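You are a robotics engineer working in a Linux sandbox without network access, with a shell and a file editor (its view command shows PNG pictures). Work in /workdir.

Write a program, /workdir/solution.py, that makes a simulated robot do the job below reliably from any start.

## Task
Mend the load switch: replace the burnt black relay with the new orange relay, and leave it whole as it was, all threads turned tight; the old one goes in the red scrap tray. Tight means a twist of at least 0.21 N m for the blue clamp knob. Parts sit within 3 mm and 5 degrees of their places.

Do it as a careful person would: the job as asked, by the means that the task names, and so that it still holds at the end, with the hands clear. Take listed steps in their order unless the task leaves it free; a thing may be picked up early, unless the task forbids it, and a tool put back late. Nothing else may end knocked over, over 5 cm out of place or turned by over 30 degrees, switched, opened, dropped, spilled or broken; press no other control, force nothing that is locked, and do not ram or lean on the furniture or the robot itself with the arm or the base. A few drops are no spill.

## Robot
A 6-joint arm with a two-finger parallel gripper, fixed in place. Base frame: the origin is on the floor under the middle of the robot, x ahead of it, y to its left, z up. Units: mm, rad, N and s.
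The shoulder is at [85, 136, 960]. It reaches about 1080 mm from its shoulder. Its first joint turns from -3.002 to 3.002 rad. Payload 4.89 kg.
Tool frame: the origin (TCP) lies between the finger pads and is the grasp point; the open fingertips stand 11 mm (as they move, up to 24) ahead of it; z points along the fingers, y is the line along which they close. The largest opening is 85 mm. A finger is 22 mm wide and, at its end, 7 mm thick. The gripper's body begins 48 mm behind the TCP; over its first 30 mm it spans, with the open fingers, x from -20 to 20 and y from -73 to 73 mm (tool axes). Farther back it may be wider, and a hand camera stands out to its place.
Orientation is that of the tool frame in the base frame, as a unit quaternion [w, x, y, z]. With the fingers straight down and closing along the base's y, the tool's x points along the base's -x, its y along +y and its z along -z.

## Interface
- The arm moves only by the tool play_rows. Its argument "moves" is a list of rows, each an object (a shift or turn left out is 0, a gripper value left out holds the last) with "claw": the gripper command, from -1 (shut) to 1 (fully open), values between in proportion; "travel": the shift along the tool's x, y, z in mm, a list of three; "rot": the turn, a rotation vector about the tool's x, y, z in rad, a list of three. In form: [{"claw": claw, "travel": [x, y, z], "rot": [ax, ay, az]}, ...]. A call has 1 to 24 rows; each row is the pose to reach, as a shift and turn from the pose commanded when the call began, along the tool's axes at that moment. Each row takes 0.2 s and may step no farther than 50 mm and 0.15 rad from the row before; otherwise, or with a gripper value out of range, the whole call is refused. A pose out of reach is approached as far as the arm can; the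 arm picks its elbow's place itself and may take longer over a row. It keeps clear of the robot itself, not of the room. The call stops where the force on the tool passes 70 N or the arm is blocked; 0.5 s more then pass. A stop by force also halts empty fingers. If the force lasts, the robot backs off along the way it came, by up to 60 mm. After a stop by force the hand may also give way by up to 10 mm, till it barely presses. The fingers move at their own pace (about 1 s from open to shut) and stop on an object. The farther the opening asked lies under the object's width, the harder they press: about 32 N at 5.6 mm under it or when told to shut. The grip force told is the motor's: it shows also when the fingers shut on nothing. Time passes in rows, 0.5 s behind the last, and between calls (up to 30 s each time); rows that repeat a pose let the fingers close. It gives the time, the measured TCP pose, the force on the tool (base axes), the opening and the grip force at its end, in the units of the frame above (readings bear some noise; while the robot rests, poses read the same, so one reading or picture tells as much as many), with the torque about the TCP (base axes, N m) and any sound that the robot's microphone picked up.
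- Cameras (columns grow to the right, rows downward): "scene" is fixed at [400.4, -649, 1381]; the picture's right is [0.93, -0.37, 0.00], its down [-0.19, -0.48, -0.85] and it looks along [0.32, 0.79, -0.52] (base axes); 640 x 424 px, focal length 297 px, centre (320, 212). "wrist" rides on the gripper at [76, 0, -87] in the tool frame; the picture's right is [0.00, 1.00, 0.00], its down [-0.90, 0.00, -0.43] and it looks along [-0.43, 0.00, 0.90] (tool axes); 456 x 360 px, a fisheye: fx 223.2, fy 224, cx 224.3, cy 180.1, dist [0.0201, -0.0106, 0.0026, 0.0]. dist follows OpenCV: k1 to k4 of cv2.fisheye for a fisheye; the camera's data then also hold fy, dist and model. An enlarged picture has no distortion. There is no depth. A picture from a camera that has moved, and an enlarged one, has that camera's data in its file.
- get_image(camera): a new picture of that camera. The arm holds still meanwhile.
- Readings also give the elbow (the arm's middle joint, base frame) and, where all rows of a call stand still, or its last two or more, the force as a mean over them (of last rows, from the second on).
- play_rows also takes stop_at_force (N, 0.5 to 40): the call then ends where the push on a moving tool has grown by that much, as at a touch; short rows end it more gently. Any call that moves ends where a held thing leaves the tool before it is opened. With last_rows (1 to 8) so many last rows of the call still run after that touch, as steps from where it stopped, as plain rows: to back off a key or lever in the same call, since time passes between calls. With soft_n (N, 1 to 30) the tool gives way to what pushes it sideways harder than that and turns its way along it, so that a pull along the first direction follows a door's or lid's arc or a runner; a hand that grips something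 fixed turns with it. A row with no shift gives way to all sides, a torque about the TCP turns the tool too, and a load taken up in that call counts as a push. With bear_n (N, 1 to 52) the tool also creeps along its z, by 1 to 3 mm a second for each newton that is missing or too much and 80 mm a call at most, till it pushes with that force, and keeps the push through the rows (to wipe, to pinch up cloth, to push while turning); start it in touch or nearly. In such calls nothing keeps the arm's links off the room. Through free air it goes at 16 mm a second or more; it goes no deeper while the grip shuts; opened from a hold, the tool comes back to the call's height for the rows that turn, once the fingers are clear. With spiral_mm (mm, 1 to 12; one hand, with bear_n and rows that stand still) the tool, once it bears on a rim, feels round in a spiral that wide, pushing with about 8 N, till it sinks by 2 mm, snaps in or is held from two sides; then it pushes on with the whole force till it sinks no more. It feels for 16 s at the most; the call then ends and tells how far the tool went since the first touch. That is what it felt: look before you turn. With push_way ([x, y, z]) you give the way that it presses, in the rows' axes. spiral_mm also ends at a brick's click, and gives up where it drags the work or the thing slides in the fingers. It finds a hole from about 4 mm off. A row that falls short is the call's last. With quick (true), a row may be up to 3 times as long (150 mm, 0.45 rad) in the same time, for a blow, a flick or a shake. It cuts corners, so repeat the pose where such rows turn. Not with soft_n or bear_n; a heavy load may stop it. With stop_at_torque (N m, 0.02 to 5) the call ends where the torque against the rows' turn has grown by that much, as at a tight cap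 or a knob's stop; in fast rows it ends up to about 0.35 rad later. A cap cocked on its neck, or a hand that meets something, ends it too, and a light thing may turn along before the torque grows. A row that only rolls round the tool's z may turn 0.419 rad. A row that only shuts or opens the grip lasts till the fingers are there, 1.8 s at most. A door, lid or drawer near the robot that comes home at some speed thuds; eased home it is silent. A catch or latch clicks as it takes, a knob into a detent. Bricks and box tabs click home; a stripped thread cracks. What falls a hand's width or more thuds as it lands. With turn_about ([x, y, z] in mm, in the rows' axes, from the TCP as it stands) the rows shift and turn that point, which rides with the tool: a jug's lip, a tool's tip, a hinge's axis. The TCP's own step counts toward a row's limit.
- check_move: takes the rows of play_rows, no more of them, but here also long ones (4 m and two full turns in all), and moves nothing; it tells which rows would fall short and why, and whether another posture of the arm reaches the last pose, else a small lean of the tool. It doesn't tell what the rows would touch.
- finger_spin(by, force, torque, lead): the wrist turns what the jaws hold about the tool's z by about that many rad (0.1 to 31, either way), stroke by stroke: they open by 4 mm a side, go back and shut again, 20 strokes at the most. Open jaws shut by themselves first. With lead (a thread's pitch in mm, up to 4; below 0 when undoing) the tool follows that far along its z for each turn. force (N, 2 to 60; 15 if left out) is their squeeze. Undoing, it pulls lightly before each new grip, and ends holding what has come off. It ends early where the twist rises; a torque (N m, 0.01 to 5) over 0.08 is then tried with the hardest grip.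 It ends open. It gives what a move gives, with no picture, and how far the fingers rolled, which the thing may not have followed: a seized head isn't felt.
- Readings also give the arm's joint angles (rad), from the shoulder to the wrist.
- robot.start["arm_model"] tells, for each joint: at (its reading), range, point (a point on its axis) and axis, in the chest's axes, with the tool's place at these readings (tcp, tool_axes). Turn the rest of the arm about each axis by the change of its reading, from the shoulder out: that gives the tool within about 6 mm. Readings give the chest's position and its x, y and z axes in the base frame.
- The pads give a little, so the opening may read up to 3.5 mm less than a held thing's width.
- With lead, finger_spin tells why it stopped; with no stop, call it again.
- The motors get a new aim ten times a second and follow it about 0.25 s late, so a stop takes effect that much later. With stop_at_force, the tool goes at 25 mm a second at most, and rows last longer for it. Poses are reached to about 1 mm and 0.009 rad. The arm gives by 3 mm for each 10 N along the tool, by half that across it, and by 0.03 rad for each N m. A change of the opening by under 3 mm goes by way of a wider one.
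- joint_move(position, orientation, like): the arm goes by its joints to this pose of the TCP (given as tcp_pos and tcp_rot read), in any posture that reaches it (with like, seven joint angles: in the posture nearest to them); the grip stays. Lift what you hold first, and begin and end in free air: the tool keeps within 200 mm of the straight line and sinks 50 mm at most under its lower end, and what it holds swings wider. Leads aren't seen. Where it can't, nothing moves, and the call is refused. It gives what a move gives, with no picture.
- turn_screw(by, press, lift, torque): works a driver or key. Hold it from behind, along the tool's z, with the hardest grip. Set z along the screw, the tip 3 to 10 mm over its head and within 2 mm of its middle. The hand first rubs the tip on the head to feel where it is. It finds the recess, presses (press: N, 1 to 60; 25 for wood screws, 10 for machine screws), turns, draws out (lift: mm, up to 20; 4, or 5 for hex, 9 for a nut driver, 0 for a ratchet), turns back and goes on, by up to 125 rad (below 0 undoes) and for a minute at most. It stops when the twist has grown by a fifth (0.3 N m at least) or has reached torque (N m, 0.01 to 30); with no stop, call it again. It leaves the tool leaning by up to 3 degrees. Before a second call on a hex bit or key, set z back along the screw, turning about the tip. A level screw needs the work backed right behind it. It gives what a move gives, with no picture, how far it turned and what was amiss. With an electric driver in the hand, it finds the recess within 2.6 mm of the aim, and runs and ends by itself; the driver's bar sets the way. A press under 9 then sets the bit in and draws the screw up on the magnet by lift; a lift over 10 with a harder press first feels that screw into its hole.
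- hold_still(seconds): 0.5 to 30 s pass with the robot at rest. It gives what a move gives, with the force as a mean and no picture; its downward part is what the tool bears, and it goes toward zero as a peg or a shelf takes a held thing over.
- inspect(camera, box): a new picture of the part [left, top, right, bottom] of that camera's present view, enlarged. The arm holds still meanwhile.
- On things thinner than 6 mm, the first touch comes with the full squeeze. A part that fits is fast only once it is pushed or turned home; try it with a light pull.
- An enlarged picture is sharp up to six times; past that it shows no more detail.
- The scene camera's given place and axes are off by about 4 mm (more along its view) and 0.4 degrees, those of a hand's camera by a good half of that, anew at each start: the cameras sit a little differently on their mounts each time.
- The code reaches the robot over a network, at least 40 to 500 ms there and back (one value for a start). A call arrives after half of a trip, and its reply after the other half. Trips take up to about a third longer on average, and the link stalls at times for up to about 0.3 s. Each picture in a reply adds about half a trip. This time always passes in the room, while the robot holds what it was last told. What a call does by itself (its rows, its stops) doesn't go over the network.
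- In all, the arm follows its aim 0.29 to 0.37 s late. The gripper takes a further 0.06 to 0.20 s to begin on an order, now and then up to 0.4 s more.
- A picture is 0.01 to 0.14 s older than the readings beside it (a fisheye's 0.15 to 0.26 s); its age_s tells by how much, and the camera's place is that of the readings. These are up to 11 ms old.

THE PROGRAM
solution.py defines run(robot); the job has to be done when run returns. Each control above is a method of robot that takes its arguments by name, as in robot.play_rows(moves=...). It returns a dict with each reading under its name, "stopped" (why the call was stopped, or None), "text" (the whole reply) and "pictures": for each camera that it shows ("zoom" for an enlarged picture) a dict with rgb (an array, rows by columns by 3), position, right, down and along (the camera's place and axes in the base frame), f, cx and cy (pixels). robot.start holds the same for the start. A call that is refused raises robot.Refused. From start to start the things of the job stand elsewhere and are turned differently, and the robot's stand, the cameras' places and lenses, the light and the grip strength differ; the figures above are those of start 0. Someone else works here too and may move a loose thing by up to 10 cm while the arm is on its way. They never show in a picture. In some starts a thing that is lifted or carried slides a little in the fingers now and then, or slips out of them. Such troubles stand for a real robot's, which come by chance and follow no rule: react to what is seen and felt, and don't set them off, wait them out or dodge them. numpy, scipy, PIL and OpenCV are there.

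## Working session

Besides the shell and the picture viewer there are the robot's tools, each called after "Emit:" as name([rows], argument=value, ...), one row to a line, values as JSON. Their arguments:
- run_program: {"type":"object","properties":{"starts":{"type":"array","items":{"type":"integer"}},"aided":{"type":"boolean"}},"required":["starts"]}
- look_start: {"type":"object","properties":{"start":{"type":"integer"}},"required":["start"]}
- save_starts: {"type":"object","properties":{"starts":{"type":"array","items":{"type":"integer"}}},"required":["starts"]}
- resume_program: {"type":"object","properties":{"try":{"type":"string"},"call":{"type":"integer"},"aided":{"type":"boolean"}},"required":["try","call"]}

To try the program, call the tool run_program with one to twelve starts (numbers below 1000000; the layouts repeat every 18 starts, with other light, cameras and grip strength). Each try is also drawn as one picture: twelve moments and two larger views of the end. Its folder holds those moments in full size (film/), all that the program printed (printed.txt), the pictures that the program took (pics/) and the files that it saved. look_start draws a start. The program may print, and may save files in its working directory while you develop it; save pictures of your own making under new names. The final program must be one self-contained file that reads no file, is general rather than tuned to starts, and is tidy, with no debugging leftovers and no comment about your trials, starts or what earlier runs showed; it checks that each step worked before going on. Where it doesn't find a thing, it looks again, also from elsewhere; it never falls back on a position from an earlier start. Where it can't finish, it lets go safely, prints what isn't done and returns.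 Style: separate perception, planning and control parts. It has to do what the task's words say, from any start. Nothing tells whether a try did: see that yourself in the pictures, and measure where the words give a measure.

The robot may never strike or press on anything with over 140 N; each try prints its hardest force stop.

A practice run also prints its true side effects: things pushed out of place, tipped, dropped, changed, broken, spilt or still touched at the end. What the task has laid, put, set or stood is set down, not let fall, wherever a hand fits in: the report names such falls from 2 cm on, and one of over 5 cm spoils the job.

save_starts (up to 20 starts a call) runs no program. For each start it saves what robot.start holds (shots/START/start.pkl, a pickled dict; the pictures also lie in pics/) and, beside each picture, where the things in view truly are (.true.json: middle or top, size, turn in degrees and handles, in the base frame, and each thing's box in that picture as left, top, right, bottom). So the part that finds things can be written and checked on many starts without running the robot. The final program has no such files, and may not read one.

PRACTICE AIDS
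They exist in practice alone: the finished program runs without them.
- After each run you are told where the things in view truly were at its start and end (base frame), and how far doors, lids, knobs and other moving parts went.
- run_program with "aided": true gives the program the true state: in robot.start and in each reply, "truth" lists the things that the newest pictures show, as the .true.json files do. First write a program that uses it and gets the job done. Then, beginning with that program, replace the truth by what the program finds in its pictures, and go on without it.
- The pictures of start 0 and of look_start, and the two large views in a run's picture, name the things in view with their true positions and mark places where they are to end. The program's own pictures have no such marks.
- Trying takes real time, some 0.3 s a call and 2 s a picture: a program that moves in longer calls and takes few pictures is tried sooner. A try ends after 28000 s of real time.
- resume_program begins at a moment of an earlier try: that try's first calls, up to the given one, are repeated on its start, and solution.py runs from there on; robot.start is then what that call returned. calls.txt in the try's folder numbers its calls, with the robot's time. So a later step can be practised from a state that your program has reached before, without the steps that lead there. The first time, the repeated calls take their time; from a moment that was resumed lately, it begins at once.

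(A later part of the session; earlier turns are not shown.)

```bash
cd /workdir; wc -l src/*.py; cat src/1_head.py; cat src/2_perception.py
```

```text
  198 src/1_head.py
  407 src/2_perception.py
  220 src/2b_parts.py
  277 src/3_planning.py
  166 src/4_control.py
  471 src/5_job.py
 1739 total
"""Replace the burnt relay of the load switch and put the switch together again.

Lengths are in mm and angles in rad. A pose is a 4x4 matrix in the base frame unless it
says otherwise. A part's origin is its middle. The switch's origin lies on the bench under
its stud, with x along the clamp bar and y toward the terminal blocks.
"""
from dataclasses import dataclass, field
from itertools import chain

import cv2
import numpy as np
from scipy.optimize import least_squares
from scipy.spatial.transform import Rotation


class Trouble(Exception):
    """A step did not work out."""


class Dropped(Trouble):
    """The held part has left the fingers."""


# ======================================================================================
# Geometry
# ======================================================================================

def frame(point=(0, 0, 0), turn=(0, 0, 0)):
    pose = np.eye(4)
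    pose[:3, :3] = Rotation.from_rotvec(turn).as_matrix()
    pose[:3, 3] = point
    return pose


def level(point, yaw=0.0):
    return frame(point, (0, 0, yaw))


def pointing_down(point, yaw):
    """Tool pose with the fingers straight down and the camera on the side of yaw."""
    return level(point, yaw) @ frame(turn=(np.pi, 0, 0))


def place(pose, points):
    return np.asarray(points, float) @ pose[:3, :3].T + pose[:3, 3]


def spot(pose):
    return pose[:3, 3].copy()


def yaw_of(pose):
    return np.arctan2(pose[1, 0], pose[0, 0])


def turn_of(pose):
    return Rotation.from_matrix(pose[:3, :3]).as_rotvec()


def raised(pose, rise):
    return frame((0, 0, rise)) @ pose


def at_height(pose, z):
    return raised(pose, z - pose[2, 3])


def swung(pose, centre, turn):
    """The pose turned about a point, by a rotation vector in base axes."""
    return frame(centre, turn) @ frame(-np.asarray(centre)) @ pose


def inverse(pose):
    return np.linalg.inv(pose)


def length(vectors):
    return np.linalg.norm(vectors, axis=-1)


def wrap(angle):
    return (angle + np.pi) % (2 * np.pi) - np.pi


def circle(count):
    angles = np.arange(count) * 2 * np.pi / count
    return np.stack([np.cos(angles), np.sin(angles), np.zeros(count)], 1)


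def box_corners(size):
    signs = [(x, y, z) for x in (-1, 1) for y in (-1, 1) for z in (-1, 1)]
    return np.array(signs) * np.asarray(size) / 2


def box_points(size, spacing=10):
    steps = [np.linspace(-side / 2, side / 2, int(side / spacing) + 2) for side in size]
    return np.stack(np.meshgrid(*steps), -1).reshape(-1, 3)


# ======================================================================================
# The things of the job
# ======================================================================================

@dataclass(frozen=True)
class Part:
    name: str
    size: tuple
    colour: str = None
    foot: float = 0.0
    bevel: float = 0.0
    collar: float = 0.0
    is_round: bool = False

    @property
    def height(self):
        return self.size[2]

    @property
    def hull(self):
        if not self.is_round:
            return box_corners(self.size)
        rim = circle(32) * self.size[0] / 2
        return np.vstack([rim + (0, 0, side * self.height / 2) for side in (-1, 1)])

    @property
    def coloured_hull(self):
        """The hull as it looks: with its bevels, and with its foot narrowed or left out."""
        corners = self.hull
        if self.bevel:
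            corners = np.vstack([corners - np.sign(corners) * (1 - axis) * self.bevel
                                 for axis in np.eye(3)])
        body = np.maximum(corners, (-np.inf, -np.inf, self.foot - self.height / 2))
        collar = circle(32) * self.collar - (0, 0, self.height / 2)
        return np.vstack([body, collar]) if self.collar else body

    def block(self, pose):
        """A level box round the part: its pose and size."""
        box = level(spot(pose), yaw_of(pose))
        return box, np.ptp(place(inverse(box) @ pose, self.hull), axis=0)


KNOB = Part('knob', (30, 30, 17), 'blue', foot=4.5, collar=9.7, is_round=True)
BAR = Part('clamp bar', (174, 18, 10))
NEW_RELAY = Part('new relay', (21, 27, 35), 'orange', foot=6.2, bevel=0.65)
BURNT_RELAY = Part('burnt relay', (21, 27, 35), 'burnt', foot=6.2, bevel=0.65)

BENCH_HEIGHT = 800
HOUSING = (180, 104, 34)
SOCKETS, SOCKET_DEPTH = (-56, -23, 23, 56), 7
BAR_SEAT, KNOB_SEAT, THREAD_START, STUD_TOP = 69, 79, 85, 91
THREAD_PITCH, THREAD_LENGTH = 1.0, THREAD_START - KNOB_SEAT
BAR_HOLES, HOLE_RADIUS = (-80, 0, 80), 3.75
KNOB_BORE = 3.45
SCREW_RADIUS = 2.2
TERMINAL_SCREWS = np.array([(x, 38, 43.2) for x in SOCKETS])
CORNER_SCREWS = np.array([(x, y, 34.5) for x in (-82, 82) for y in (-44, 44)])
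SCREWS = np.vstack([TERMINAL_SCREWS, CORNER_SCREWS])
TRAY_FLOOR = 4
CAMERA_MOUNT = np.array([76.0, 0.0, -87.0])


@dataclass
class Switch:
    """Where the switch is, which socket is to be mended and which parts are on."""
    pose: np.ndarray
    socket: float = None
    knob_lift: float = 0.0
    mounted: set = field(default_factory=lambda: {KNOB, BAR, BURNT_RELAY})

    @property
    def bench(self):
        return self.pose[2, 3]

    def point(self, x=0.0, y=0.0, z=0.0):
        return place(self.pose, (x, y, z))

    def seat(self, part, lift=0.0):
        """The part's pose on the switch, or that much above it."""
        x, z = {KNOB: (0, KNOB_SEAT), BAR: (0, BAR_SEAT)}.get(part, (self.socket, HOUSING[2]))
        return self.pose @ frame((x, 0, z + lift + part.height / 2))

    def relays(self):
        """The poses of the relays in their sockets."""
        filled = self.mounted & {BURNT_RELAY, NEW_RELAY}
        return [self.pose @ frame((x, 0, HOUSING[2] + NEW_RELAY.height / 2))
                for x in SOCKETS if filled or x != self.socket]

    def blocks(self):
        """The switch as boxes, each a pose and a size."""
        frame_parts = [(0, 0, HOUSING), (0, 0, (7, 7, STUD_TOP))]
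        frame_parts += [(x, 0, (7, 7, THREAD_START)) for x in BAR_HOLES[::2]]
        frame_parts += [(x, y, (16, 13, z)) for x, y, z in TERMINAL_SCREWS]
        frame_parts += [(x, 0, (25, 31, HOUSING[2] + SOCKET_DEPTH)) for x in SOCKETS]
        return ([(self.pose @ frame((x, y, size[2] / 2)), size) for x, y, size in frame_parts]
                + [(pose, NEW_RELAY.size) for pose in self.relays()]
                + [(self.seat(part), part.size) for part in self.mounted & {KNOB, BAR}])


# ======================================================================================
# Perception
# ======================================================================================

# Hue, its tolerance (degrees) and least saturation, each in shade and in glare.
COLOURS = {
    'blue': ((218, 215), (22, 22), (0.45, 0.3)),
    'green': ((128, 128), (35, 35), (0.28, 0.2)),
    'red': ((357, 359), (13, 13), (0.45, 0.3)),
    'orange': ((29, 36), (15, 22), (0.55, 0.1)),
}


def white_balance(rgb):
    """Channel gains that make the greys of a wide picture neutral."""
    pixels = rgb.reshape(-1, 3).astype(float)
    mean = pixels.mean(1)
    greys = pixels[(mean > 40) & (mean < 220) & (np.ptp(pixels, axis=1) < 0.35 * mean)]
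    if len(greys) < 100:
        return np.ones(3)
    return 1 / np.median(greys / greys.mean(1, keepdims=True), 0)


def coloured_pixels(rgb, colour):
    h, s, v = cv2.split(cv2.cvtColor(cv2.GaussianBlur(rgb, (0, 0), 0.7), cv2.COLOR_RGB2HSV))
    hue, tolerance, saturation = (np.interp(v, (150, 235), ends) for ends in COLOURS[colour])
    return (abs((h - hue + 180) % 360 - 180) < tolerance) & (s > saturation) & (s * v > 22)


def burnt_pixels(rgb):
    """Where the picture is dull brown, as against its own dull greys."""
    red, green, blue = cv2.split(np.log(cv2.GaussianBlur(rgb, (0, 0), 1.0) + 8))
    redder, yellower = red - green, green - blue
    dull = (red < np.log(150)) & (abs(redder) < 0.6) & (abs(yellower) < 0.5)
    grey = dull & (red > np.log(30)) & (abs(redder + yellower) < 0.08)
    if grey.mean() > 0.1:
        redder, yellower = redder - np.median(redder[grey]), yellower - np.median(yellower[grey])
    brown = dull & (redder > 0.03) & (yellower > 0.01) & (redder + yellower > 0.06)
    brown = cv2.morphologyEx(brown.astype(np.uint8), cv2.MORPH_OPEN, np.ones((5, 5)))
    return cv2.morphologyEx(brown, cv2.MORPH_CLOSE, np.ones((5, 5)))


class View:
    """A white-balanced picture and the camera that took it."""

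    def __init__(self, picture, gains, tool=None, offset=(0, 0, 0)):
        rgb = picture['rgb'].astype(np.float32)
        unclipped = np.clip((255 - rgb.max(2, keepdims=True)) / 40, 0, 1)
        self.rgb = (rgb * (1 + (gains - 1) * unclipped)).astype(np.float32)
        self.size = np.array(rgb.shape[1::-1])
        self.focal = np.array([picture['f'], picture.get('fy', picture['f'])], float)
        self.centre = np.array([picture['cx'], picture['cy']], float)
        self.dist = picture['dist'] if picture.get('model') == 'fisheye' else None
        self.tool = tool
        self.given = frame(np.asarray(picture['position']) - offset)
        self.given[:3, :3] = np.stack([picture[axis] for axis in ('right', 'down', 'along')], 1)
        self.camera = self.given
        self.masks = {}

    def remount(self, error):
        """Allow for the hand camera's mounting error, a shift and a turn in tool axes."""
        axes = self.tool[:3, :3]
        turned = swung(self.given, spot(self.given), axes @ error[3:])
        self.camera = frame(axes @ error[:3]) @ turned
        return self

    def _distort(self, angle):
        return angle * (1 + sum(k * angle ** (2 * i + 2) for i, k in enumerate(self.dist)))

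    def project(self, points):
        local = (np.asarray(points, float) - self.camera[:3, 3]) @ self.camera[:3, :3]
        flat, depth = local[..., :2], local[..., 2:]
        if self.dist is None:
            return self.centre + self.focal * flat / np.maximum(depth, 1e-3)
        radius = np.maximum(length(flat)[..., None], 1e-9)
        angle = np.minimum(np.arctan2(radius, depth), 1.6)
        return self.centre + self.focal * flat / radius * self._distort(angle)

    def on_level(self, pixels, z):
        """Where the pixels' rays meet the height z."""
        flat = (np.asarray(pixels, float) - self.centre) / self.focal
        depth = np.ones_like(flat[..., :1])
        if self.dist is not None:
            angle = radius = np.maximum(length(flat)[..., None], 1e-9)
            for _ in range(4):
                angle = angle + radius - self._distort(angle)
            flat, depth = flat / radius * np.sin(angle), np.cos(angle)
        rays = np.concatenate([flat, depth], -1) @ self.camera[:3, :3].T
        origin = spot(self.camera)
        return origin + rays * (z - origin[2]) / np.minimum(rays[..., 2:], -1e-3)

    def shows(self, pixels, margin=0):
        return np.all((pixels >= margin) & (pixels <= self.size - 1 - margin), -1)

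    def mask(self, colour):
        if colour not in self.masks:
            fits = burnt_pixels(self.rgb) if colour == 'burnt' else coloured_pixels(self.rgb, colour)
            self.masks[colour] = fits.astype(np.float32)
        return self.masks[colour]

    def share(self, colour, points):
        """The share of the points that are seen in this colour."""
        pixels = self.project(points).reshape(1, -1, 2)
        return float((sample(self.mask(colour), pixels) * self.shows(pixels)).mean())

    def outline(self, pose, hull):
        """The outline of a convex body in the picture."""
        return cv2.convexHull(self.project(place(pose, hull)).astype(np.float32))[:, 0]

    def blobs(self, colour, least=6, without=()):
        """Convex outlines, in pixels, of the patches of this colour outside the given outlines."""
        mask = self.mask(colour).astype(np.uint8)
        for outline in without:
            cv2.fillConvexPoly(mask, np.rint(outline).astype(np.int32), 0)
        contours, _ = cv2.findContours(mask, cv2.RETR_EXTERNAL, cv2.CHAIN_APPROX_SIMPLE)
        hulls = [cv2.convexHull(contour)[:, 0].astype(np.float32) for contour in contours]
        return [hull for hull in hulls if cv2.contourArea(hull) >= least]


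def sample(image, pixels):
    return cv2.remap(image, pixels.astype(np.float32), None, cv2.INTER_LINEAR,
                     borderMode=cv2.BORDER_REPLICATE)


def plane_grid(pose, span, scale):
    """Points on the pose's xy plane out to span, scale of them per mm."""
    half = int(span * scale)
    x, y = np.meshgrid(*[np.arange(-half, half + 1) / scale] * 2)
    return place(pose, np.stack([x, y, np.zeros_like(x)], -1))


def middle(polygon):
    moments = cv2.moments(polygon)
    return np.array([moments['m10'], moments['m01']]) / max(moments['m00'], 1e-9)


def summit(values):
    """Offset of a parabola's top from the middle one of three values."""
    left, centre, right = values
    return np.clip(0.5 * (left - right) / np.minimum(left - 2 * centre + right, -1e-9), -1, 1)


# ---- Flat outlines -------------------------------------------------------------------

def ring(radius, count=48):
    """Points and normals of a circle."""
    return circle(count) * radius, circle(count)


def rectangle(size, spacing):
    """Points and normals of a rectangle."""
    half, pieces = np.array([size[0], size[1], 0]) / 2, []
    for axis in (0, 1):
        for side in (-1, 1):
            normal, run = side * np.eye(3)[axis], np.eye(3)[1 - axis]
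            steps = np.arange(1 - half[1 - axis], half[1 - axis] - 0.9, spacing)
            pieces.append((normal * half + steps[:, None] * run, np.tile(normal, (len(steps), 1))))
    return joined(pieces)


def joined(outlines):
    return tuple(np.vstack(column) for column in zip(*outlines))


def bar_outline():
    """Points and normals of the bar's top face and its holes, about that face's middle."""
    points, normals = ring(HOLE_RADIUS, 32)
    return joined([rectangle(BAR.size, 1.0)] + [(points + (x, 0, 0), normals) for x in BAR_HOLES])


def edge_field(view, grid):
    """Edge directions over a grid of points as doubled angles, alike for weak and strong edges."""
    pixels = view.project(grid)
    image = cv2.GaussianBlur(np.sqrt(sample(view.rgb, pixels) + 4), (0, 0), 1.2)
    gradient = (cv2.Sobel(image, -1, 1, 0) + 1j * cv2.Sobel(image, -1, 0, 1)) / 8
    doubled = (gradient ** 2).sum(-1) * view.shows(pixels)
    doubled /= abs(doubled) + 0.02
    return np.dstack([doubled.real, doubled.imag]).astype(np.float32)


def match_outline(view, pose, outline, span, scale, turns=(0.0,)):
    """Slide and turn a flat outline over the pose's plane. Gives a score up to 1 and the pose."""
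    points, normals = outline
    half = int(length(points).max() * scale) + 7
    edges = edge_field(view, plane_grid(pose, span + half / scale, scale))
    best = (0.0, pose)
    for turn in turns:
        cells = place(level((0, 0, 0), turn), points)[:, :2] * scale + half
        doubled = 2 * (np.arctan2(normals[:, 1], normals[:, 0]) + turn)
        template = np.zeros((2 * half + 1, 2 * half + 1, 2), np.float32)
        np.add.at(template, tuple(np.rint(cells).astype(int).T[::-1]),
                  np.stack([np.cos(doubled), np.sin(doubled)], 1) / len(points))
        scores = cv2.matchTemplate(edges, cv2.GaussianBlur(template, (0, 0), 1.3), cv2.TM_CCORR)
        row, column = np.add(np.unravel_index(scores[1:-1, 1:-1].argmax(),
                                              np.subtract(scores.shape, 2)), 1)
        if scores[row, column] > best[0]:
            cell = np.array([column + summit(scores[row, column - 1:column + 2]),
                             row + summit(scores[row - 1:row + 2, column])])
            shift = (cell - (len(scores) - 1) / 2) / scale
            best = (float(scores[row, column]), pose @ level((*shift, 0), turn))
    return best


# ---- Fitting poses to edges ----------------------------------------------------------

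def solve_pose(start, axes, spread, misfit):
    """The pose near start with the least robust misfit; spread is the prior in the given axes."""
    def moved(step):
        step = step * spread
        return frame(axes @ step[:3]) @ swung(start, spot(start), axes @ step[3:])

    def residuals(step):
        errors = misfit(moved(step))
        return np.concatenate([np.sign(errors) * np.sqrt(np.log1p(errors ** 2)), step])

    return moved(least_squares(residuals, np.zeros(6), max_nfev=25).x)


def silhouette(view, pose, hull, spacing=5):
    """Points of a convex body on its outline in the picture, and the outline's normals."""
    pixels = view.project(place(pose, hull))
    order = cv2.convexHull(pixels.astype(np.float32), returnPoints=False).ravel()
    points, normals = [], []
    for a, b in zip(order, np.roll(order, -1)):
        run = pixels[b] - pixels[a]
        count = int(np.clip(length(run) / spacing, 1, 80))
        normal = np.array([run[1], -run[0]]) / max(length(run), 1e-9)
        points.append(hull[a] + (np.arange(count)[:, None] + 0.5) / count * (hull[b] - hull[a]))
        normals.append(np.tile(normal * np.sign(normal @ (pixels[a] - pixels.mean(0))), (count, 1)))
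    return np.vstack(points), np.vstack(normals)


def seen_hull(view, pose, part):
    """The coloured hull, less the corners that lie behind a dark foot which faces the camera."""
    hull, eye = part.coloured_hull, place(inverse(pose), spot(view.camera))
    facing = (np.sign(hull[:, :2]) * eye[:2] > np.array(part.size[:2]) / 2).any(1)
    return hull[facing] if not part.collar and eye[2] < -part.height / 2 and facing.any() else hull


def inner_edges(view, pose, part):
    """Points and normals of the edges on the part's top or bottom, within its silhouette."""
    eye = place(inverse(pose), spot(view.camera))
    side = np.sign(eye[2])
    points, normals = (ring(part.size[0] / 2 - 0.3, 64) if part.is_round
                       else rectangle(np.subtract(part.size, part.bevel), 1.0))
    points[:, 2] = side * (part.height - part.bevel) / 2 + part.foot * (side < 0)
    sight = (eye - points) / length(eye - points)[:, None]
    creased = ((sight * normals).sum(1) > 0.25) & (side * sight[:, 2] > 0.3)
    creased &= side > 0 or part.is_round
    edges = [(points[creased], normals[creased])]
    if part.is_round and side * sight[0, 2] > 0.25:
        for points, normals in [ring(KNOB_BORE, 24)] + [ring(part.collar)] * bool(side < 0):
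            edges.append((points + (0, 0, side * part.height / 2), normals))
    return joined(edges)


def visible_edges(view, pose, part):
    """Points on the edges by which the part is fitted, and their normals in the picture."""
    points, normals = bar_outline() if part is BAR else inner_edges(view, pose, part)
    points = points + (0, 0, BAR.height / 2 * (part is BAR))
    run = (view.project(place(pose, points + np.cross(normals, (0, 0, 0.1))))
           - view.project(place(pose, points)))
    inner = (points, run[:, ::-1] * (1, -1) / np.maximum(length(run), 1e-9)[:, None])
    return inner if part is BAR else joined([inner, silhouette(view, pose, seen_hull(view, pose, part))])


def find_edges(view, pixels, normals, reach, colour):
    """The best edge along each normal: its pixel, and whether there is one."""
    offsets = np.arange(-reach - 1, reach + 1.1, 0.5)
    lines = pixels[:, None] + offsets[:, None] * normals[:, None]
    across = normals[:, None]
    smooth = cv2.GaussianBlur(view.rgb, (0, 0), 1.0)
    step = length(sample(smooth, lines + 0.75 * across) - sample(smooth, lines - 0.75 * across))
    merit = np.sqrt(step) * np.exp(-0.7 * (offsets / reach) ** 2) * view.shows(lines, 2)
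    merit[:, 1:-1] *= (step[:, 1:-1] >= np.maximum(step[:, :-2], step[:, 2:])) & (step[:, 1:-1] > 5)
    if colour:
        merit *= sample(view.mask(colour), lines - 4 * across)
        merit *= 1 - 0.6 * sample(view.mask(colour), lines + 4 * across)
    rows, best = np.arange(len(pixels)), merit[:, 1:-1].argmax(1) + 1
    shift = offsets[best] + 0.5 * summit([step[rows, best + i] for i in (-1, 0, 1)])
    return pixels + shift[:, None] * normals, merit[rows, best] > 0.5


def fit_part(view, part, guess, axes, spread, reaches=(16, 8, 4, 3), start=None, hidden=None):
    """Fit the part's edges to the picture. Gives the share of edges found and the pose."""
    pose, support = guess if start is None else start, 0.0
    for reach in reaches:
        points, normals = visible_edges(view, pose, part)
        if hidden:
            shown = ~hidden(place(pose, points))
            points, normals = points[shown], normals[shown]
        edges, found = find_edges(view, view.project(place(pose, points)), normals, reach,
                                  part.colour)
        if found.sum() < 10:
            return 0.0, guess

        def misfit(trial):
            errors = ((view.project(place(trial, points)) - edges) * normals).sum(1)
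            return errors[found] / max(reach / 3, 1)

        pose = solve_pose(guess, axes, spread, misfit)
        support = (abs(misfit(pose)) < 1.5).sum() / len(points)
    return support, pose


# ---- The switch ----------------------------------------------------------------------

def switch_hints(view):
    """Places in a far picture where something knob-like stands among orange, likeliest first."""
    hints = []
    for blob in view.blobs('blue', 2):
        rim = view.on_level(blob, BENCH_HEIGHT + THREAD_START)
        centre = rim.mean(0)
        if length(rim - centre).max() < 60 and length(centre[:2]) < 1150:
            around = plane_grid(level(centre - (0, 0, 30)), 65, 0.5)
            orange = view.share('orange', around)
            if orange > 0.01:
                hints.append((min(orange, 0.1) + view.share('red', plane_grid(
                    at_height(level(centre), BENCH_HEIGHT), 300, 0.1)), centre))
    return [centre for _, centre in sorted(hints, key=lambda hint: -hint[0])]


def socket_colours(view, switch):
    """For each socket, how much of a relay's top there looks orange beside the bar."""
    strips = np.array([(x, y, BAR_SEAT - 1) for x in range(-7, 8, 2) for y in (-11.5, 11.5)])
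    return np.array([view.share('orange', place(switch, strips + (x, 0, 0))) for x in SOCKETS])


def spot_switch(view, bench):
    """Rough pose of the switch from its row of green terminals, or None."""
    greens = [view.on_level(middle(blob), bench + TERMINAL_SCREWS[0, 2])
              for blob in sorted(view.blobs('green'), key=cv2.contourArea)[-20:]]
    tops = (TERMINAL_SCREWS[:, None] + circle(8) * 4).reshape(-1, 3)
    knob = circle(8) * 9 + (0, 0, KNOB_SEAT + KNOB.height)
    best, least = None, 1.0
    for first in greens:
        for second in greens:
            for i, j in zip(*np.triu_indices(len(SOCKETS), 1)):
                run = second - first
                if abs(length(run) - (SOCKETS[j] - SOCKETS[i])) > 4:
                    continue
                pose = (level((first + second) / 2, np.arctan2(run[1], run[0]))
                        @ frame(-TERMINAL_SCREWS[[i, j]].mean(0)))
                green = view.share('green', place(pose, tops))
                others = socket_colours(view, pose).mean() + view.share('blue', place(pose, knob))
                score = green + min(others, 1.0) + 0.001 * length(run)
                if green > 0.45 and score > least:
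                    best, least = pose, score
    return best


def find_screws(view, switch, span):
    """The switch's screws that are seen: their places on the switch, and their pixels."""
    points, pixels = [], []
    for screw in SCREWS:
        guess = switch @ frame(screw)
        if view.shows(view.project(spot(guess)), 8):
            score, found = match_outline(view, guess, ring(SCREW_RADIUS, 96), span, 8)
            if score > 0.42:
                points.append(screw)
                pixels.append(view.project(spot(found)))
    return np.reshape(points, (-1, 3)), np.reshape(pixels, (-1, 2))


def fit_switch(view, guess):
    """The switch's pose on the bench from the screws near their guessed places, or None."""
    points, pixels = find_screws(view, guess, 6)
    if len(points) < 3:
        return None

    def misfit(pose):
        return (view.project(place(pose, points)) - pixels).ravel() / 0.7

    pose = solve_pose(guess, np.eye(3), np.array([20, 20, 0.01, 1e-5, 1e-5, 0.2]), misfit)
    good = length(misfit(pose).reshape(-1, 2)) < 2.5
    if good.sum() < max(3, 0.6 * len(points)):
        return None
    return pose


def calibrate(views, guess):
    """The switch's pose and the hand camera's mounting error from views from several sides."""
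    rough = [spot_switch(view, guess[2, 3]) for view in views]
    sightings = [find_screws(view, guess if pose is None else pose, 7)
                 for view, pose in zip(views, rough)]
    if sum(len(points) >= 4 for points, _ in sightings) < 3:
        raise Trouble('too few of the switch\'s screws are seen')
    spread = np.array([20, 20, 2, 0.2, 2, 2, 2, 0.004, 0.004, 0.004])

    def unpack(step):
        values = step * spread
        return guess @ level(values[:3], values[3]), values[4:]

    def misfit(step):
        pose, error = unpack(step)
        return np.concatenate([(view.remount(error).project(place(pose, points)) - pixels).ravel()
                               for view, (points, pixels) in zip(views, sightings)]) / 0.3

    step = np.zeros(len(spread))
    for loss in ('soft_l1', 'cauchy'):
        step = least_squares(lambda step: np.concatenate([misfit(step), step]), step,
                             loss=loss, f_scale=2).x
    if np.percentile(abs(misfit(step)), 75) > 3:
        raise Trouble('the views of the switch do not agree')
    return unpack(step)
```

```bash
cd /workdir; cat src/5_job.py | head -520
```

```text
# ======================================================================================
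# The job
# ======================================================================================

WANTED_TWIST, TWIST_STEP = 0.35, 0.13
KNOB_GAP = 41


class Pilot:
    """Knows where things are and takes the hand over them."""

    def __init__(self, robot):
        self.robot = robot
        self.arm = Arm(robot)
        self.eye = Eye(robot, self.arm)
        self.reach = self.arm.reach
        self.switch = self.room = self.tray = None
        self.loose = {}
        self.misses = 0
        self.held = self.grip = self.lost_at = None

    @property
    def bench(self):
        return self.switch.bench if self.switch else BENCH_HEIGHT

    @property
    def work_yaw(self):
        """The tool's heading for work on the switch: the fingers close across the bar."""
        yaw = yaw_of(self.switch.pose)
        outward = self.reach.bearing(self.switch.point())
        return yaw if abs(wrap(yaw - outward)) > 0.8 else yaw + np.pi

    @property
    def handy_yaw(self):
        """A heading for work on the bench, with the camera toward the robot."""
        inward = self.reach.bearing(self.switch.point()) + np.pi
        return self.work_yaw + wrap(inward - self.work_yaw) / 2

    def blocks(self, but=None):
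        return self.switch.blocks() + [part.block(pose) for part, pose in self.loose.items()
                                       if part is not but]

    def load(self):
        """Points on the hand and on what it holds, in the tool frame."""
        hand = hand_points(self.arm.gap)
        return np.vstack([hand, place(self.grip, box_points(self.held.size))]) if self.held else hand

    def hover(self, pose):
        """A pose over this one at which the hand and its load pass over the switch."""
        return self.reach.hover(pose, self.load(), self.bench + KNOB_SEAT + KNOB.height + 9)

    def fly(self, goal, gap=None):
        """Go over everything to the pose, or to above it if it is a low one."""
        start, goal = self.hover(self.arm.aim), self.hover(goal)
        if start[2, 3] > self.arm.aim[2, 3] + 2:
            self.arm.move(start, step=20, rest=0)
        for pose in (start, goal):
            if pose[2, 2] > -0.9:
                self.arm.move(self.hover(pointing_down(spot(pose), yaw_of(pose))), rest=0)
        self.arm.move(goal, gap=None if self.held else gap)

    def carry(self, goal):
        """Take the held part to just over the pose. It is kept low, so that no fall is a long one."""
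        start = self.arm.aim
        way = self.reach.way(start, self.arm.angles, at_height(goal, start[2, 3]), 8,
                             front_lane(self.switch, spot(start), spot(goal)))
        way = keep_low([start, *way], self.load(), self.blocks(), self.bench)
        if not self.reach.allows(*way[::3]) or self.arm.follow(way + way[-1:], stop_at_force=6):
            self.fly(goal)

    def seat_tool(self, lift=0.0):
        """Tool pose that holds the part at this height over its seat."""
        return tool_for(self.held, self.switch.seat(self.held, lift), self.grip, self.work_yaw)

    def descend(self, goal, gap=None):
        """Come down to the pose, feeling for things on the bench. True if one was touched."""
        headroom = place(goal, self.load())[:, 2].min() - self.bench
        self.arm.move(raised(goal, max(0, 45 - headroom)), step=25, gap=gap)
        return headroom < 45 and self.arm.feel(goal, 5, 5)


class Scout(Pilot):
    """Looks for things."""

    def view_from(self, point, yaw, height, lean=(0, 0, 0)):
        pose = swung(pointing_down((*point[:2], self.bench + height), yaw), point, lean)
        self.fly(self.reach.viewpoint(pose), 85)

    def survey(self, point, turn=0.0):
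        """A wide picture of the bench around the point, from the robot's side."""
        self.view_from(point, self.reach.bearing(point) + np.pi + turn, 200)
        return self.eye.wide()

    def search(self, point):
        """Wide pictures from over the point and then from around it."""
        for turn in (0, np.pi / 2, -np.pi / 2):
            yield self.survey(point, turn)
        for x in (-170, 170, -300):
            yield self.survey(self.switch.point(x))

    def find_switch(self):
        """Find the switch and calibrate the hand camera on its screws."""
        picture = next(iter(self.robot.get_image(camera='scene')['pictures'].values()))
        hints = switch_hints(View(picture, white_balance(picture['rgb'])))[:3]
        sweep = [(750 * np.cos(a), 750 * np.sin(a), 0) for a in (0, 0.45, 0.9, 1.35, -0.45, -0.9)]
        for point in hints + sweep:
            guess = spot_switch(self.survey(np.array([*point[:2], self.bench])), self.bench)
            if guess is not None:
                break
        else:
            raise Trouble('the switch is nowhere to be seen')
        self.switch, views = Switch(guess), []
        yaw, along = self.work_yaw, guess[:3, 0]
        toward_robot = wrap(self.reach.bearing(spot(guess)) + np.pi - yaw)
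        for turn, shift, height, lean in ((np.pi, 0, 150, 0), (toward_robot, 50, 160, 0),
                                          (0, 60, 160, 0.35), (0, 0, 145, 0)):
            self.view_from(self.switch.point(0, shift, 150), yaw + turn, height, along * lean)
            views.append(self.eye.zoom(place(guess, SCREWS), 14))
        self.switch.pose, self.eye.mount_error = calibrate(views, guess)

    def over_switch(self, x=0.0):
        """Go over the switch, or over a held part's seat, and update its pose. Gives the picture."""
        for _ in range(3):
            if self.held:
                self.carry(self.seat_tool())
            else:
                self.fly(pointing_down(self.switch.point(x), self.work_yaw), 60)
            view = self.eye.zoom(place(self.switch.pose, SCREWS))
            pose = fit_switch(view, self.switch.pose)
            if pose is not None:
                self.switch.pose = pose
                return view
            poses = (spot_switch(wide, self.bench) for wide in self.search(self.switch.point()))
            self.switch.pose = next((pose for pose in poses if pose is not None), self.switch.pose)
        raise Trouble('the switch cannot be made out')

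    def look_round(self):
        """Map the bare bench and note where the new relay stands."""
        view = self.survey(self.switch.point())
        self.room = bare_bench(view, self.switch.pose)
        if self.held is not NEW_RELAY and NEW_RELAY not in self.switch.mounted:
            for pose in spot_part(view, NEW_RELAY, self.switch)[:1]:
                self.loose[NEW_RELAY] = pose

    def find_tray(self):
        """Map the scrap tray from over it. True if the burnt relay lies in it."""
        rough = (red_tray(view, self.switch.pose) for view in self.search(self.switch.point()))
        for tray in filter(None, chain([self.tray], rough)):
            self.view_from(tray.middle, self.work_yaw, 140)
            view = self.eye.wide()
            self.tray = red_tray(view, self.switch.pose)
            if self.tray:
                return holds_scrap(view, self.tray)
        raise Trouble('the scrap tray is nowhere to be seen')

    def sightings(self, part):
        """Rough poses of a loose part: where it was last, then from one wide picture after another."""
        if part in self.loose:
            yield self.loose[part]
        around = spot(self.loose.get(part, self.switch.pose if self.lost_at is None else self.lost_at))
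        for view in self.search(around):
            found = spot_bar(view, around, self.switch) if part is BAR else spot_part(view, part, self.switch)
            yield from found[:2]

    def look_at(self, part, pose):
        """The part's exact pose if it lies about there, else None. Troubles vary the viewpoint."""
        yaw = self.handy_yaw + (0, 0, 1.3, -1.3)[self.misses % 4]
        if part is BAR:
            yaw = yaw_of(pose) + np.pi * round(wrap(yaw - yaw_of(pose)) / np.pi)
        self.view_from(spot(pose), yaw, max(130, pose[2, 3] - self.bench + 80))
        view = self.eye.zoom(place(pose, part.hull), 20)
        pose = find_bar(view, pose, 12, 0.1) if part is BAR else fit_resting(view, part, self.switch)
        self.misses += pose is None
        return pose

    def locate(self, part):
        """Find the loose part and note its exact pose."""
        for rough in self.sightings(part):
            pose = self.look_at(part, rough)
            if pose is not None and length(spot(pose) - spot(rough)) > 20:
                pose = self.look_at(part, pose)
            if pose is not None:
                self.loose[part] = pose
                return pose
        raise Trouble(f'the {part.name} is nowhere to be seen')


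class Handler(Scout):
    """Takes parts up and puts them down."""

    def close_on(self, part, pose, tool):
        """Come down to the tool pose with open fingers and grip the part."""
        width = width_across(part, pose, tool)
        rise = place(pose, part.hull)[:, 2].max() + 8 - place(tool, hand_points(width))[:, 2].min()
        spare = 2 * clearance(place(tool, hand_points(width)), self.blocks(part)) - 3
        if self.descend(raised(tool, rise), width + np.clip(spare, 6, 1.5 * FINGER_ROOM)):
            raise Trouble(f'the fingers met something over the {part.name}')
        if part in self.loose:
            seen = refit(self.eye.zoom(place(pose, part.hull), 14), part, pose)
            if seen is None:
                raise Trouble(f'the {part.name} is no longer where it was')
            seen = at_height(seen, pose[2, 3])
            pose, tool = seen, frame(spot(seen) - spot(pose)) @ tool
        self.arm.settle(raised(tool, rise), 0.9)
        if self.arm.feel(tool, 3, 6) and self.arm.pose[2, 3] > tool[2, 3] + 3:
            raise Trouble(f'the fingers met something beside the {part.name}')
        width = width_across(part, squeezed(part, inverse(tool) @ pose), np.eye(4))
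        if abs(self.arm.shut() - width) > (10 if part is BURNT_RELAY else 4):
            raise Trouble(f'the fingers did not get the {part.name}')
        self.hold(part, pose)

    def hold(self, part, pose):
        self.held, self.grip = part, squeezed(part, inverse(self.arm.pose) @ pose)
        self.arm.carried_width = self.arm.gap
        self.loose.pop(part, None)
        self.switch.mounted.discard(part)

    def let_go(self):
        self.held = self.grip = None
        self.arm.open(self.arm.gap + 1.3 * FINGER_ROOM)

    def gauge(self):
        """Check that the part is still held, and see how it sits in the fingers now."""
        part = self.held
        if part is not BURNT_RELAY:
            view = self.eye.zoom(place(self.arm.pose @ self.grip, part.hull), 14)
            grip = fit_held(view, part, self.grip, self.arm.gap)
            if grip is not None:
                self.grip = grip

    def pick_up(self, part, pose):
        tool = plan_grasp(part, pose, self.reach, self.blocks(part), self.handy_yaw)
        self.fly(tool, 60)
        self.close_on(part, pose, tool)

    def set_down(self, target):
        """Carry the held part to the target and let go once it stands there."""
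        part = self.held
        self.carry(target @ inverse(self.grip))
        self.gauge()
        tool = target @ inverse(self.grip)
        touched = self.arm.feel(raised(tool, 8), 4, 5) or self.arm.feel(raised(tool, -8), 1.5, 3)
        if not touched or self.arm.pose[2, 3] > tool[2, 3] + 12:
            self.room = None
            raise Trouble(f'the {part.name} found no firm place')
        self.loose[part] = at_height(self.arm.pose @ self.grip, target[2, 3])
        self.let_go()

    def parking(self, part, grip):
        """A free place for the part; the one for the knob leaves room for the bar."""
        blocks = self.blocks(part)
        if part is KNOB and BAR in self.switch.mounted:
            seat = self.switch.seat(BAR)
            blocks.append((self.parking(BAR, inverse(grasp(BAR, seat, self.work_yaw)) @ seat),
                           BAR.size))
        liked = self.switch.point({KNOB: 60, BAR: 0}.get(part, -130), -90)
        return plan_parking(part, grip, self.room, blocks, self.reach, self.work_yaw, liked)

    def park(self):
        """Put the held part down on the bare bench."""
        if self.room is None:
            self.look_round()
        self.set_down(self.parking(self.held, self.grip))

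    def put_aside(self, part):
        """See to it that a part that has come off lies on the bench, clear of the switch."""
        if self.held is not part:
            pose = self.locate(part)
            if underside(part, pose) < self.bench + 8 and pose[2, 3] < self.bench + 16:
                return
            self.pick_up(part, pose)
        self.park()

    def fetch(self, part):
        """Get the part into the fingers fit to be mounted, putting it down in between as needed."""
        for _ in range(5):
            if self.held is not part:
                self.pick_up(part, self.locate(part))
            if is_fit_to_mount(part, self.grip):
                return
            self.park()
        raise Trouble(f'the {part.name} cannot be gripped upright')

    def insert(self, entry, lift=0.0):
        """Lower the held part to lift above its seat. It meets its guides entry higher."""
        part = self.held
        self.over_switch()
        self.gauge()
        tool = self.seat_tool(lift)
        self.arm.feel(at_height(tool, self.arm.aim[2, 3]), 3)
        self.arm.sounds = ''

        def is_home():
            return self.arm.pose[2, 3] < tool[2, 3] + 2.5 or 'snap' in self.arm.sounds

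        if not self.arm.feel(raised(tool, entry + 3), 3):
            self.arm.settle(raised(tool, entry + 3))
            self.arm.feel(raised(tool, -4), 1.2)
        if not is_home():
            self.arm.bear(8, spiral=4)
        if not is_home():
            raise Trouble(f'the {part.name} does not go into its place')

    def back_off(self):
        """Come up from whatever the hand was at, opening it unless it carries a part."""
        if not self.held:
            self.arm.open(max(self.arm.gap + 6, 30))
        self.arm.move(self.hover(self.arm.aim), step=20, rest=0)

    # ---- The knob on its thread ------------------------------------------------------

    def knob_tool(self, lift, yaw):
        """Tool pose for gripping the knob that is this far above its seat."""
        return grasp(KNOB, self.switch.seat(KNOB, np.clip(lift, 0, THREAD_LENGTH)), yaw)

    def straddle_knob(self, lift):
        """Bring the open fingers down on both sides of the knob on its stud."""
        self.over_switch()
        tool = self.knob_tool(lift, self.work_yaw)
        self.arm.move(raised(tool, 20), gap=KNOB_GAP)
        self.arm.settle(raised(tool, 20))
        if self.arm.feel(tool, 3, 6):
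            raise Trouble('the fingers met something on the way to the knob')

    def regrip_knob(self, way, lift):
        """Take a fresh grip on the knob to turn it that way (+1 is clockwise)."""
        self.arm.open(KNOB_GAP)
        sink = self.arm.aim[2, 3] - self.knob_tool(lift, 0)[2, 3]
        self.arm.roll(-way * self.arm.roll_room(-way), sink)
        self.arm.settle(self.knob_tool(lift, yaw_of(self.arm.aim)), 0.9)
        if not 26 < self.arm.shut() < 32:
            raise Trouble('the knob is not on its stud')

    def spin_knob(self, way, **options):
        """Turn the gripped knob as far as the wrist goes. Gives how far its thread has lifted it."""
        before, angle = self.arm.angles[-1], way * self.arm.roll_room(way)
        self.arm.roll(angle, angle / (2 * np.pi) * THREAD_PITCH, **options)
        return (before - self.arm.angles[-1]) / (2 * np.pi) * THREAD_PITCH

    def knob_is_caught(self):
        """Pull lightly on the gripped knob; one that is off its thread comes up."""
        start = self.arm.aim
        caught = self.arm.feel(raised(start, 4), 1, 4)
        if caught:
            self.arm.move(at_height(self.arm.aim, start[2, 3]), rest=0)
        return caught

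    def unscrew_knob(self):
        self.straddle_knob(self.switch.knob_lift)
        for _ in range(14):
            self.regrip_knob(-1, self.switch.knob_lift)
            self.switch.knob_lift += self.spin_knob(-1)
            if self.switch.knob_lift > THREAD_LENGTH - 1 and not self.knob_is_caught():
                self.hold(KNOB, self.switch.seat(KNOB, THREAD_LENGTH + 4.5))
                return
        raise Trouble('the knob does not come off')

    def screw_knob_down(self):
        """Spin the knob until it resists, then go on in small steps. Gives the twist reached."""
        twists = [0.0] * 3
        self.straddle_knob(self.switch.knob_lift)
        for _ in range(12):
            self.regrip_knob(1, self.switch.knob_lift)
            if max(twists[-3:]) < 0.12:
                self.switch.knob_lift += self.spin_knob(1, stop_at_torque=0.12)
            while self.arm.roll_room(1) > TWIST_STEP:
                self.arm.roll(TWIST_STEP)
                self.switch.knob_lift -= TWIST_STEP / (2 * np.pi) * THREAD_PITCH
                twists.append(self.arm.twist)
                if np.mean(twists[-3:]) >= WANTED_TWIST:
                    self.arm.open(KNOB_GAP)
                    return np.mean(twists[-3:])
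        raise Trouble('the knob does not get tight')


class Job(Handler):
    """The steps of the repair. Each can be begun again from wherever it was broken off."""

    def remove_knob(self):
        if KNOB in self.switch.mounted:
            self.look_round()
            self.unscrew_knob()
        self.put_aside(KNOB)

    def remove_bar(self):
        if BAR in self.switch.mounted:
            self.look_round()
            self.over_switch()
            seat = self.switch.seat(BAR)
            self.close_on(BAR, seat, grasp(BAR, seat, self.work_yaw))
            if self.arm.feel(raised(self.arm.aim, STUD_TOP - BAR_SEAT + 3), 3, 10):
                raise Trouble('the clamp bar sticks on its posts')
        self.put_aside(BAR)

    def pull_burnt_relay(self):
        orange = socket_colours(self.over_switch(20), self.switch.pose)
        if (orange < 0.5 * orange.max()).sum() != 1:
            raise Trouble('the burnt relay cannot be told from the others')
        self.switch.socket = SOCKETS[orange.argmin()]
        seat = self.switch.seat(BURNT_RELAY)
        self.close_on(BURNT_RELAY, seat, grasp(BURNT_RELAY, seat, self.work_yaw))
        if self.arm.feel(raised(self.arm.aim, 15), 2, 25):
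            raise Trouble('the burnt relay sticks in its socket')

    def scrap_burnt_relay(self):
        for _ in range(3):
            is_filled = self.find_tray()
            if BURNT_RELAY in self.switch.mounted:
                self.pull_burnt_relay()
            elif not self.held and is_filled:
                return
            elif not self.held:
                self.pick_up(BURNT_RELAY, self.locate(BURNT_RELAY))
            self.set_down(plan_scrapping(self.tray, self.grip, self.reach, self.work_yaw))
        raise Trouble('the burnt relay does not come to lie in the tray')

    def fit_new_relay(self):
        self.fetch(NEW_RELAY)
        self.insert(SOCKET_DEPTH)
        self.arm.bear(12)
        self.switch.mounted.add(NEW_RELAY)
        self.let_go()

    def fit_bar(self):
        self.fetch(BAR)
        self.insert(STUD_TOP - BAR_SEAT)
        self.switch.mounted.add(BAR)
        self.let_go()

    def fit_knob(self):
        self.fetch(KNOB)
        self.insert(STUD_TOP - THREAD_START, THREAD_LENGTH)
        angle = min(self.arm.roll_room(1), 4.5)
        sink = angle / (2 * np.pi) * THREAD_PITCH
        self.arm.orbit(self.switch.point(), angle, sink + 0.5)
        if not self.knob_is_caught():
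            raise Trouble('the knob does not catch its thread')
        self.switch.knob_lift = THREAD_LENGTH - sink
        self.switch.mounted.add(KNOB)
        self.let_go()

    def tighten_knob(self):
        print(f'The knob is tight with {self.screw_knob_down():.2f} N m.')

    def attempt(self, step, tries=5):
        """Do the step, backing off and beginning again after each trouble. True if it is done."""
        for count in range(tries):
            self.misses = count
            try:
                if count:
                    self.back_off()
                step()
                return True
            except Trouble as trouble:
                print(f'{step.__name__.replace("_", " ")}: {trouble}')
                if isinstance(trouble, Dropped):
                    self.held, self.grip, self.lost_at = None, None, self.arm.pose
        return False

    def mend(self):
        steps = [self.find_switch, self.remove_knob, self.remove_bar, self.scrap_burnt_relay,
                 self.fit_new_relay, self.fit_bar, self.fit_knob, self.tighten_knob]
        for index, step in enumerate(steps):
            if not self.attempt(step):
                print('Not done:', ', '.join(s.__name__.replace('_', ' ') for s in steps[index:]))
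                break
        self.survey(self.switch.point())


def run(robot):
    Job(robot).mend()
```

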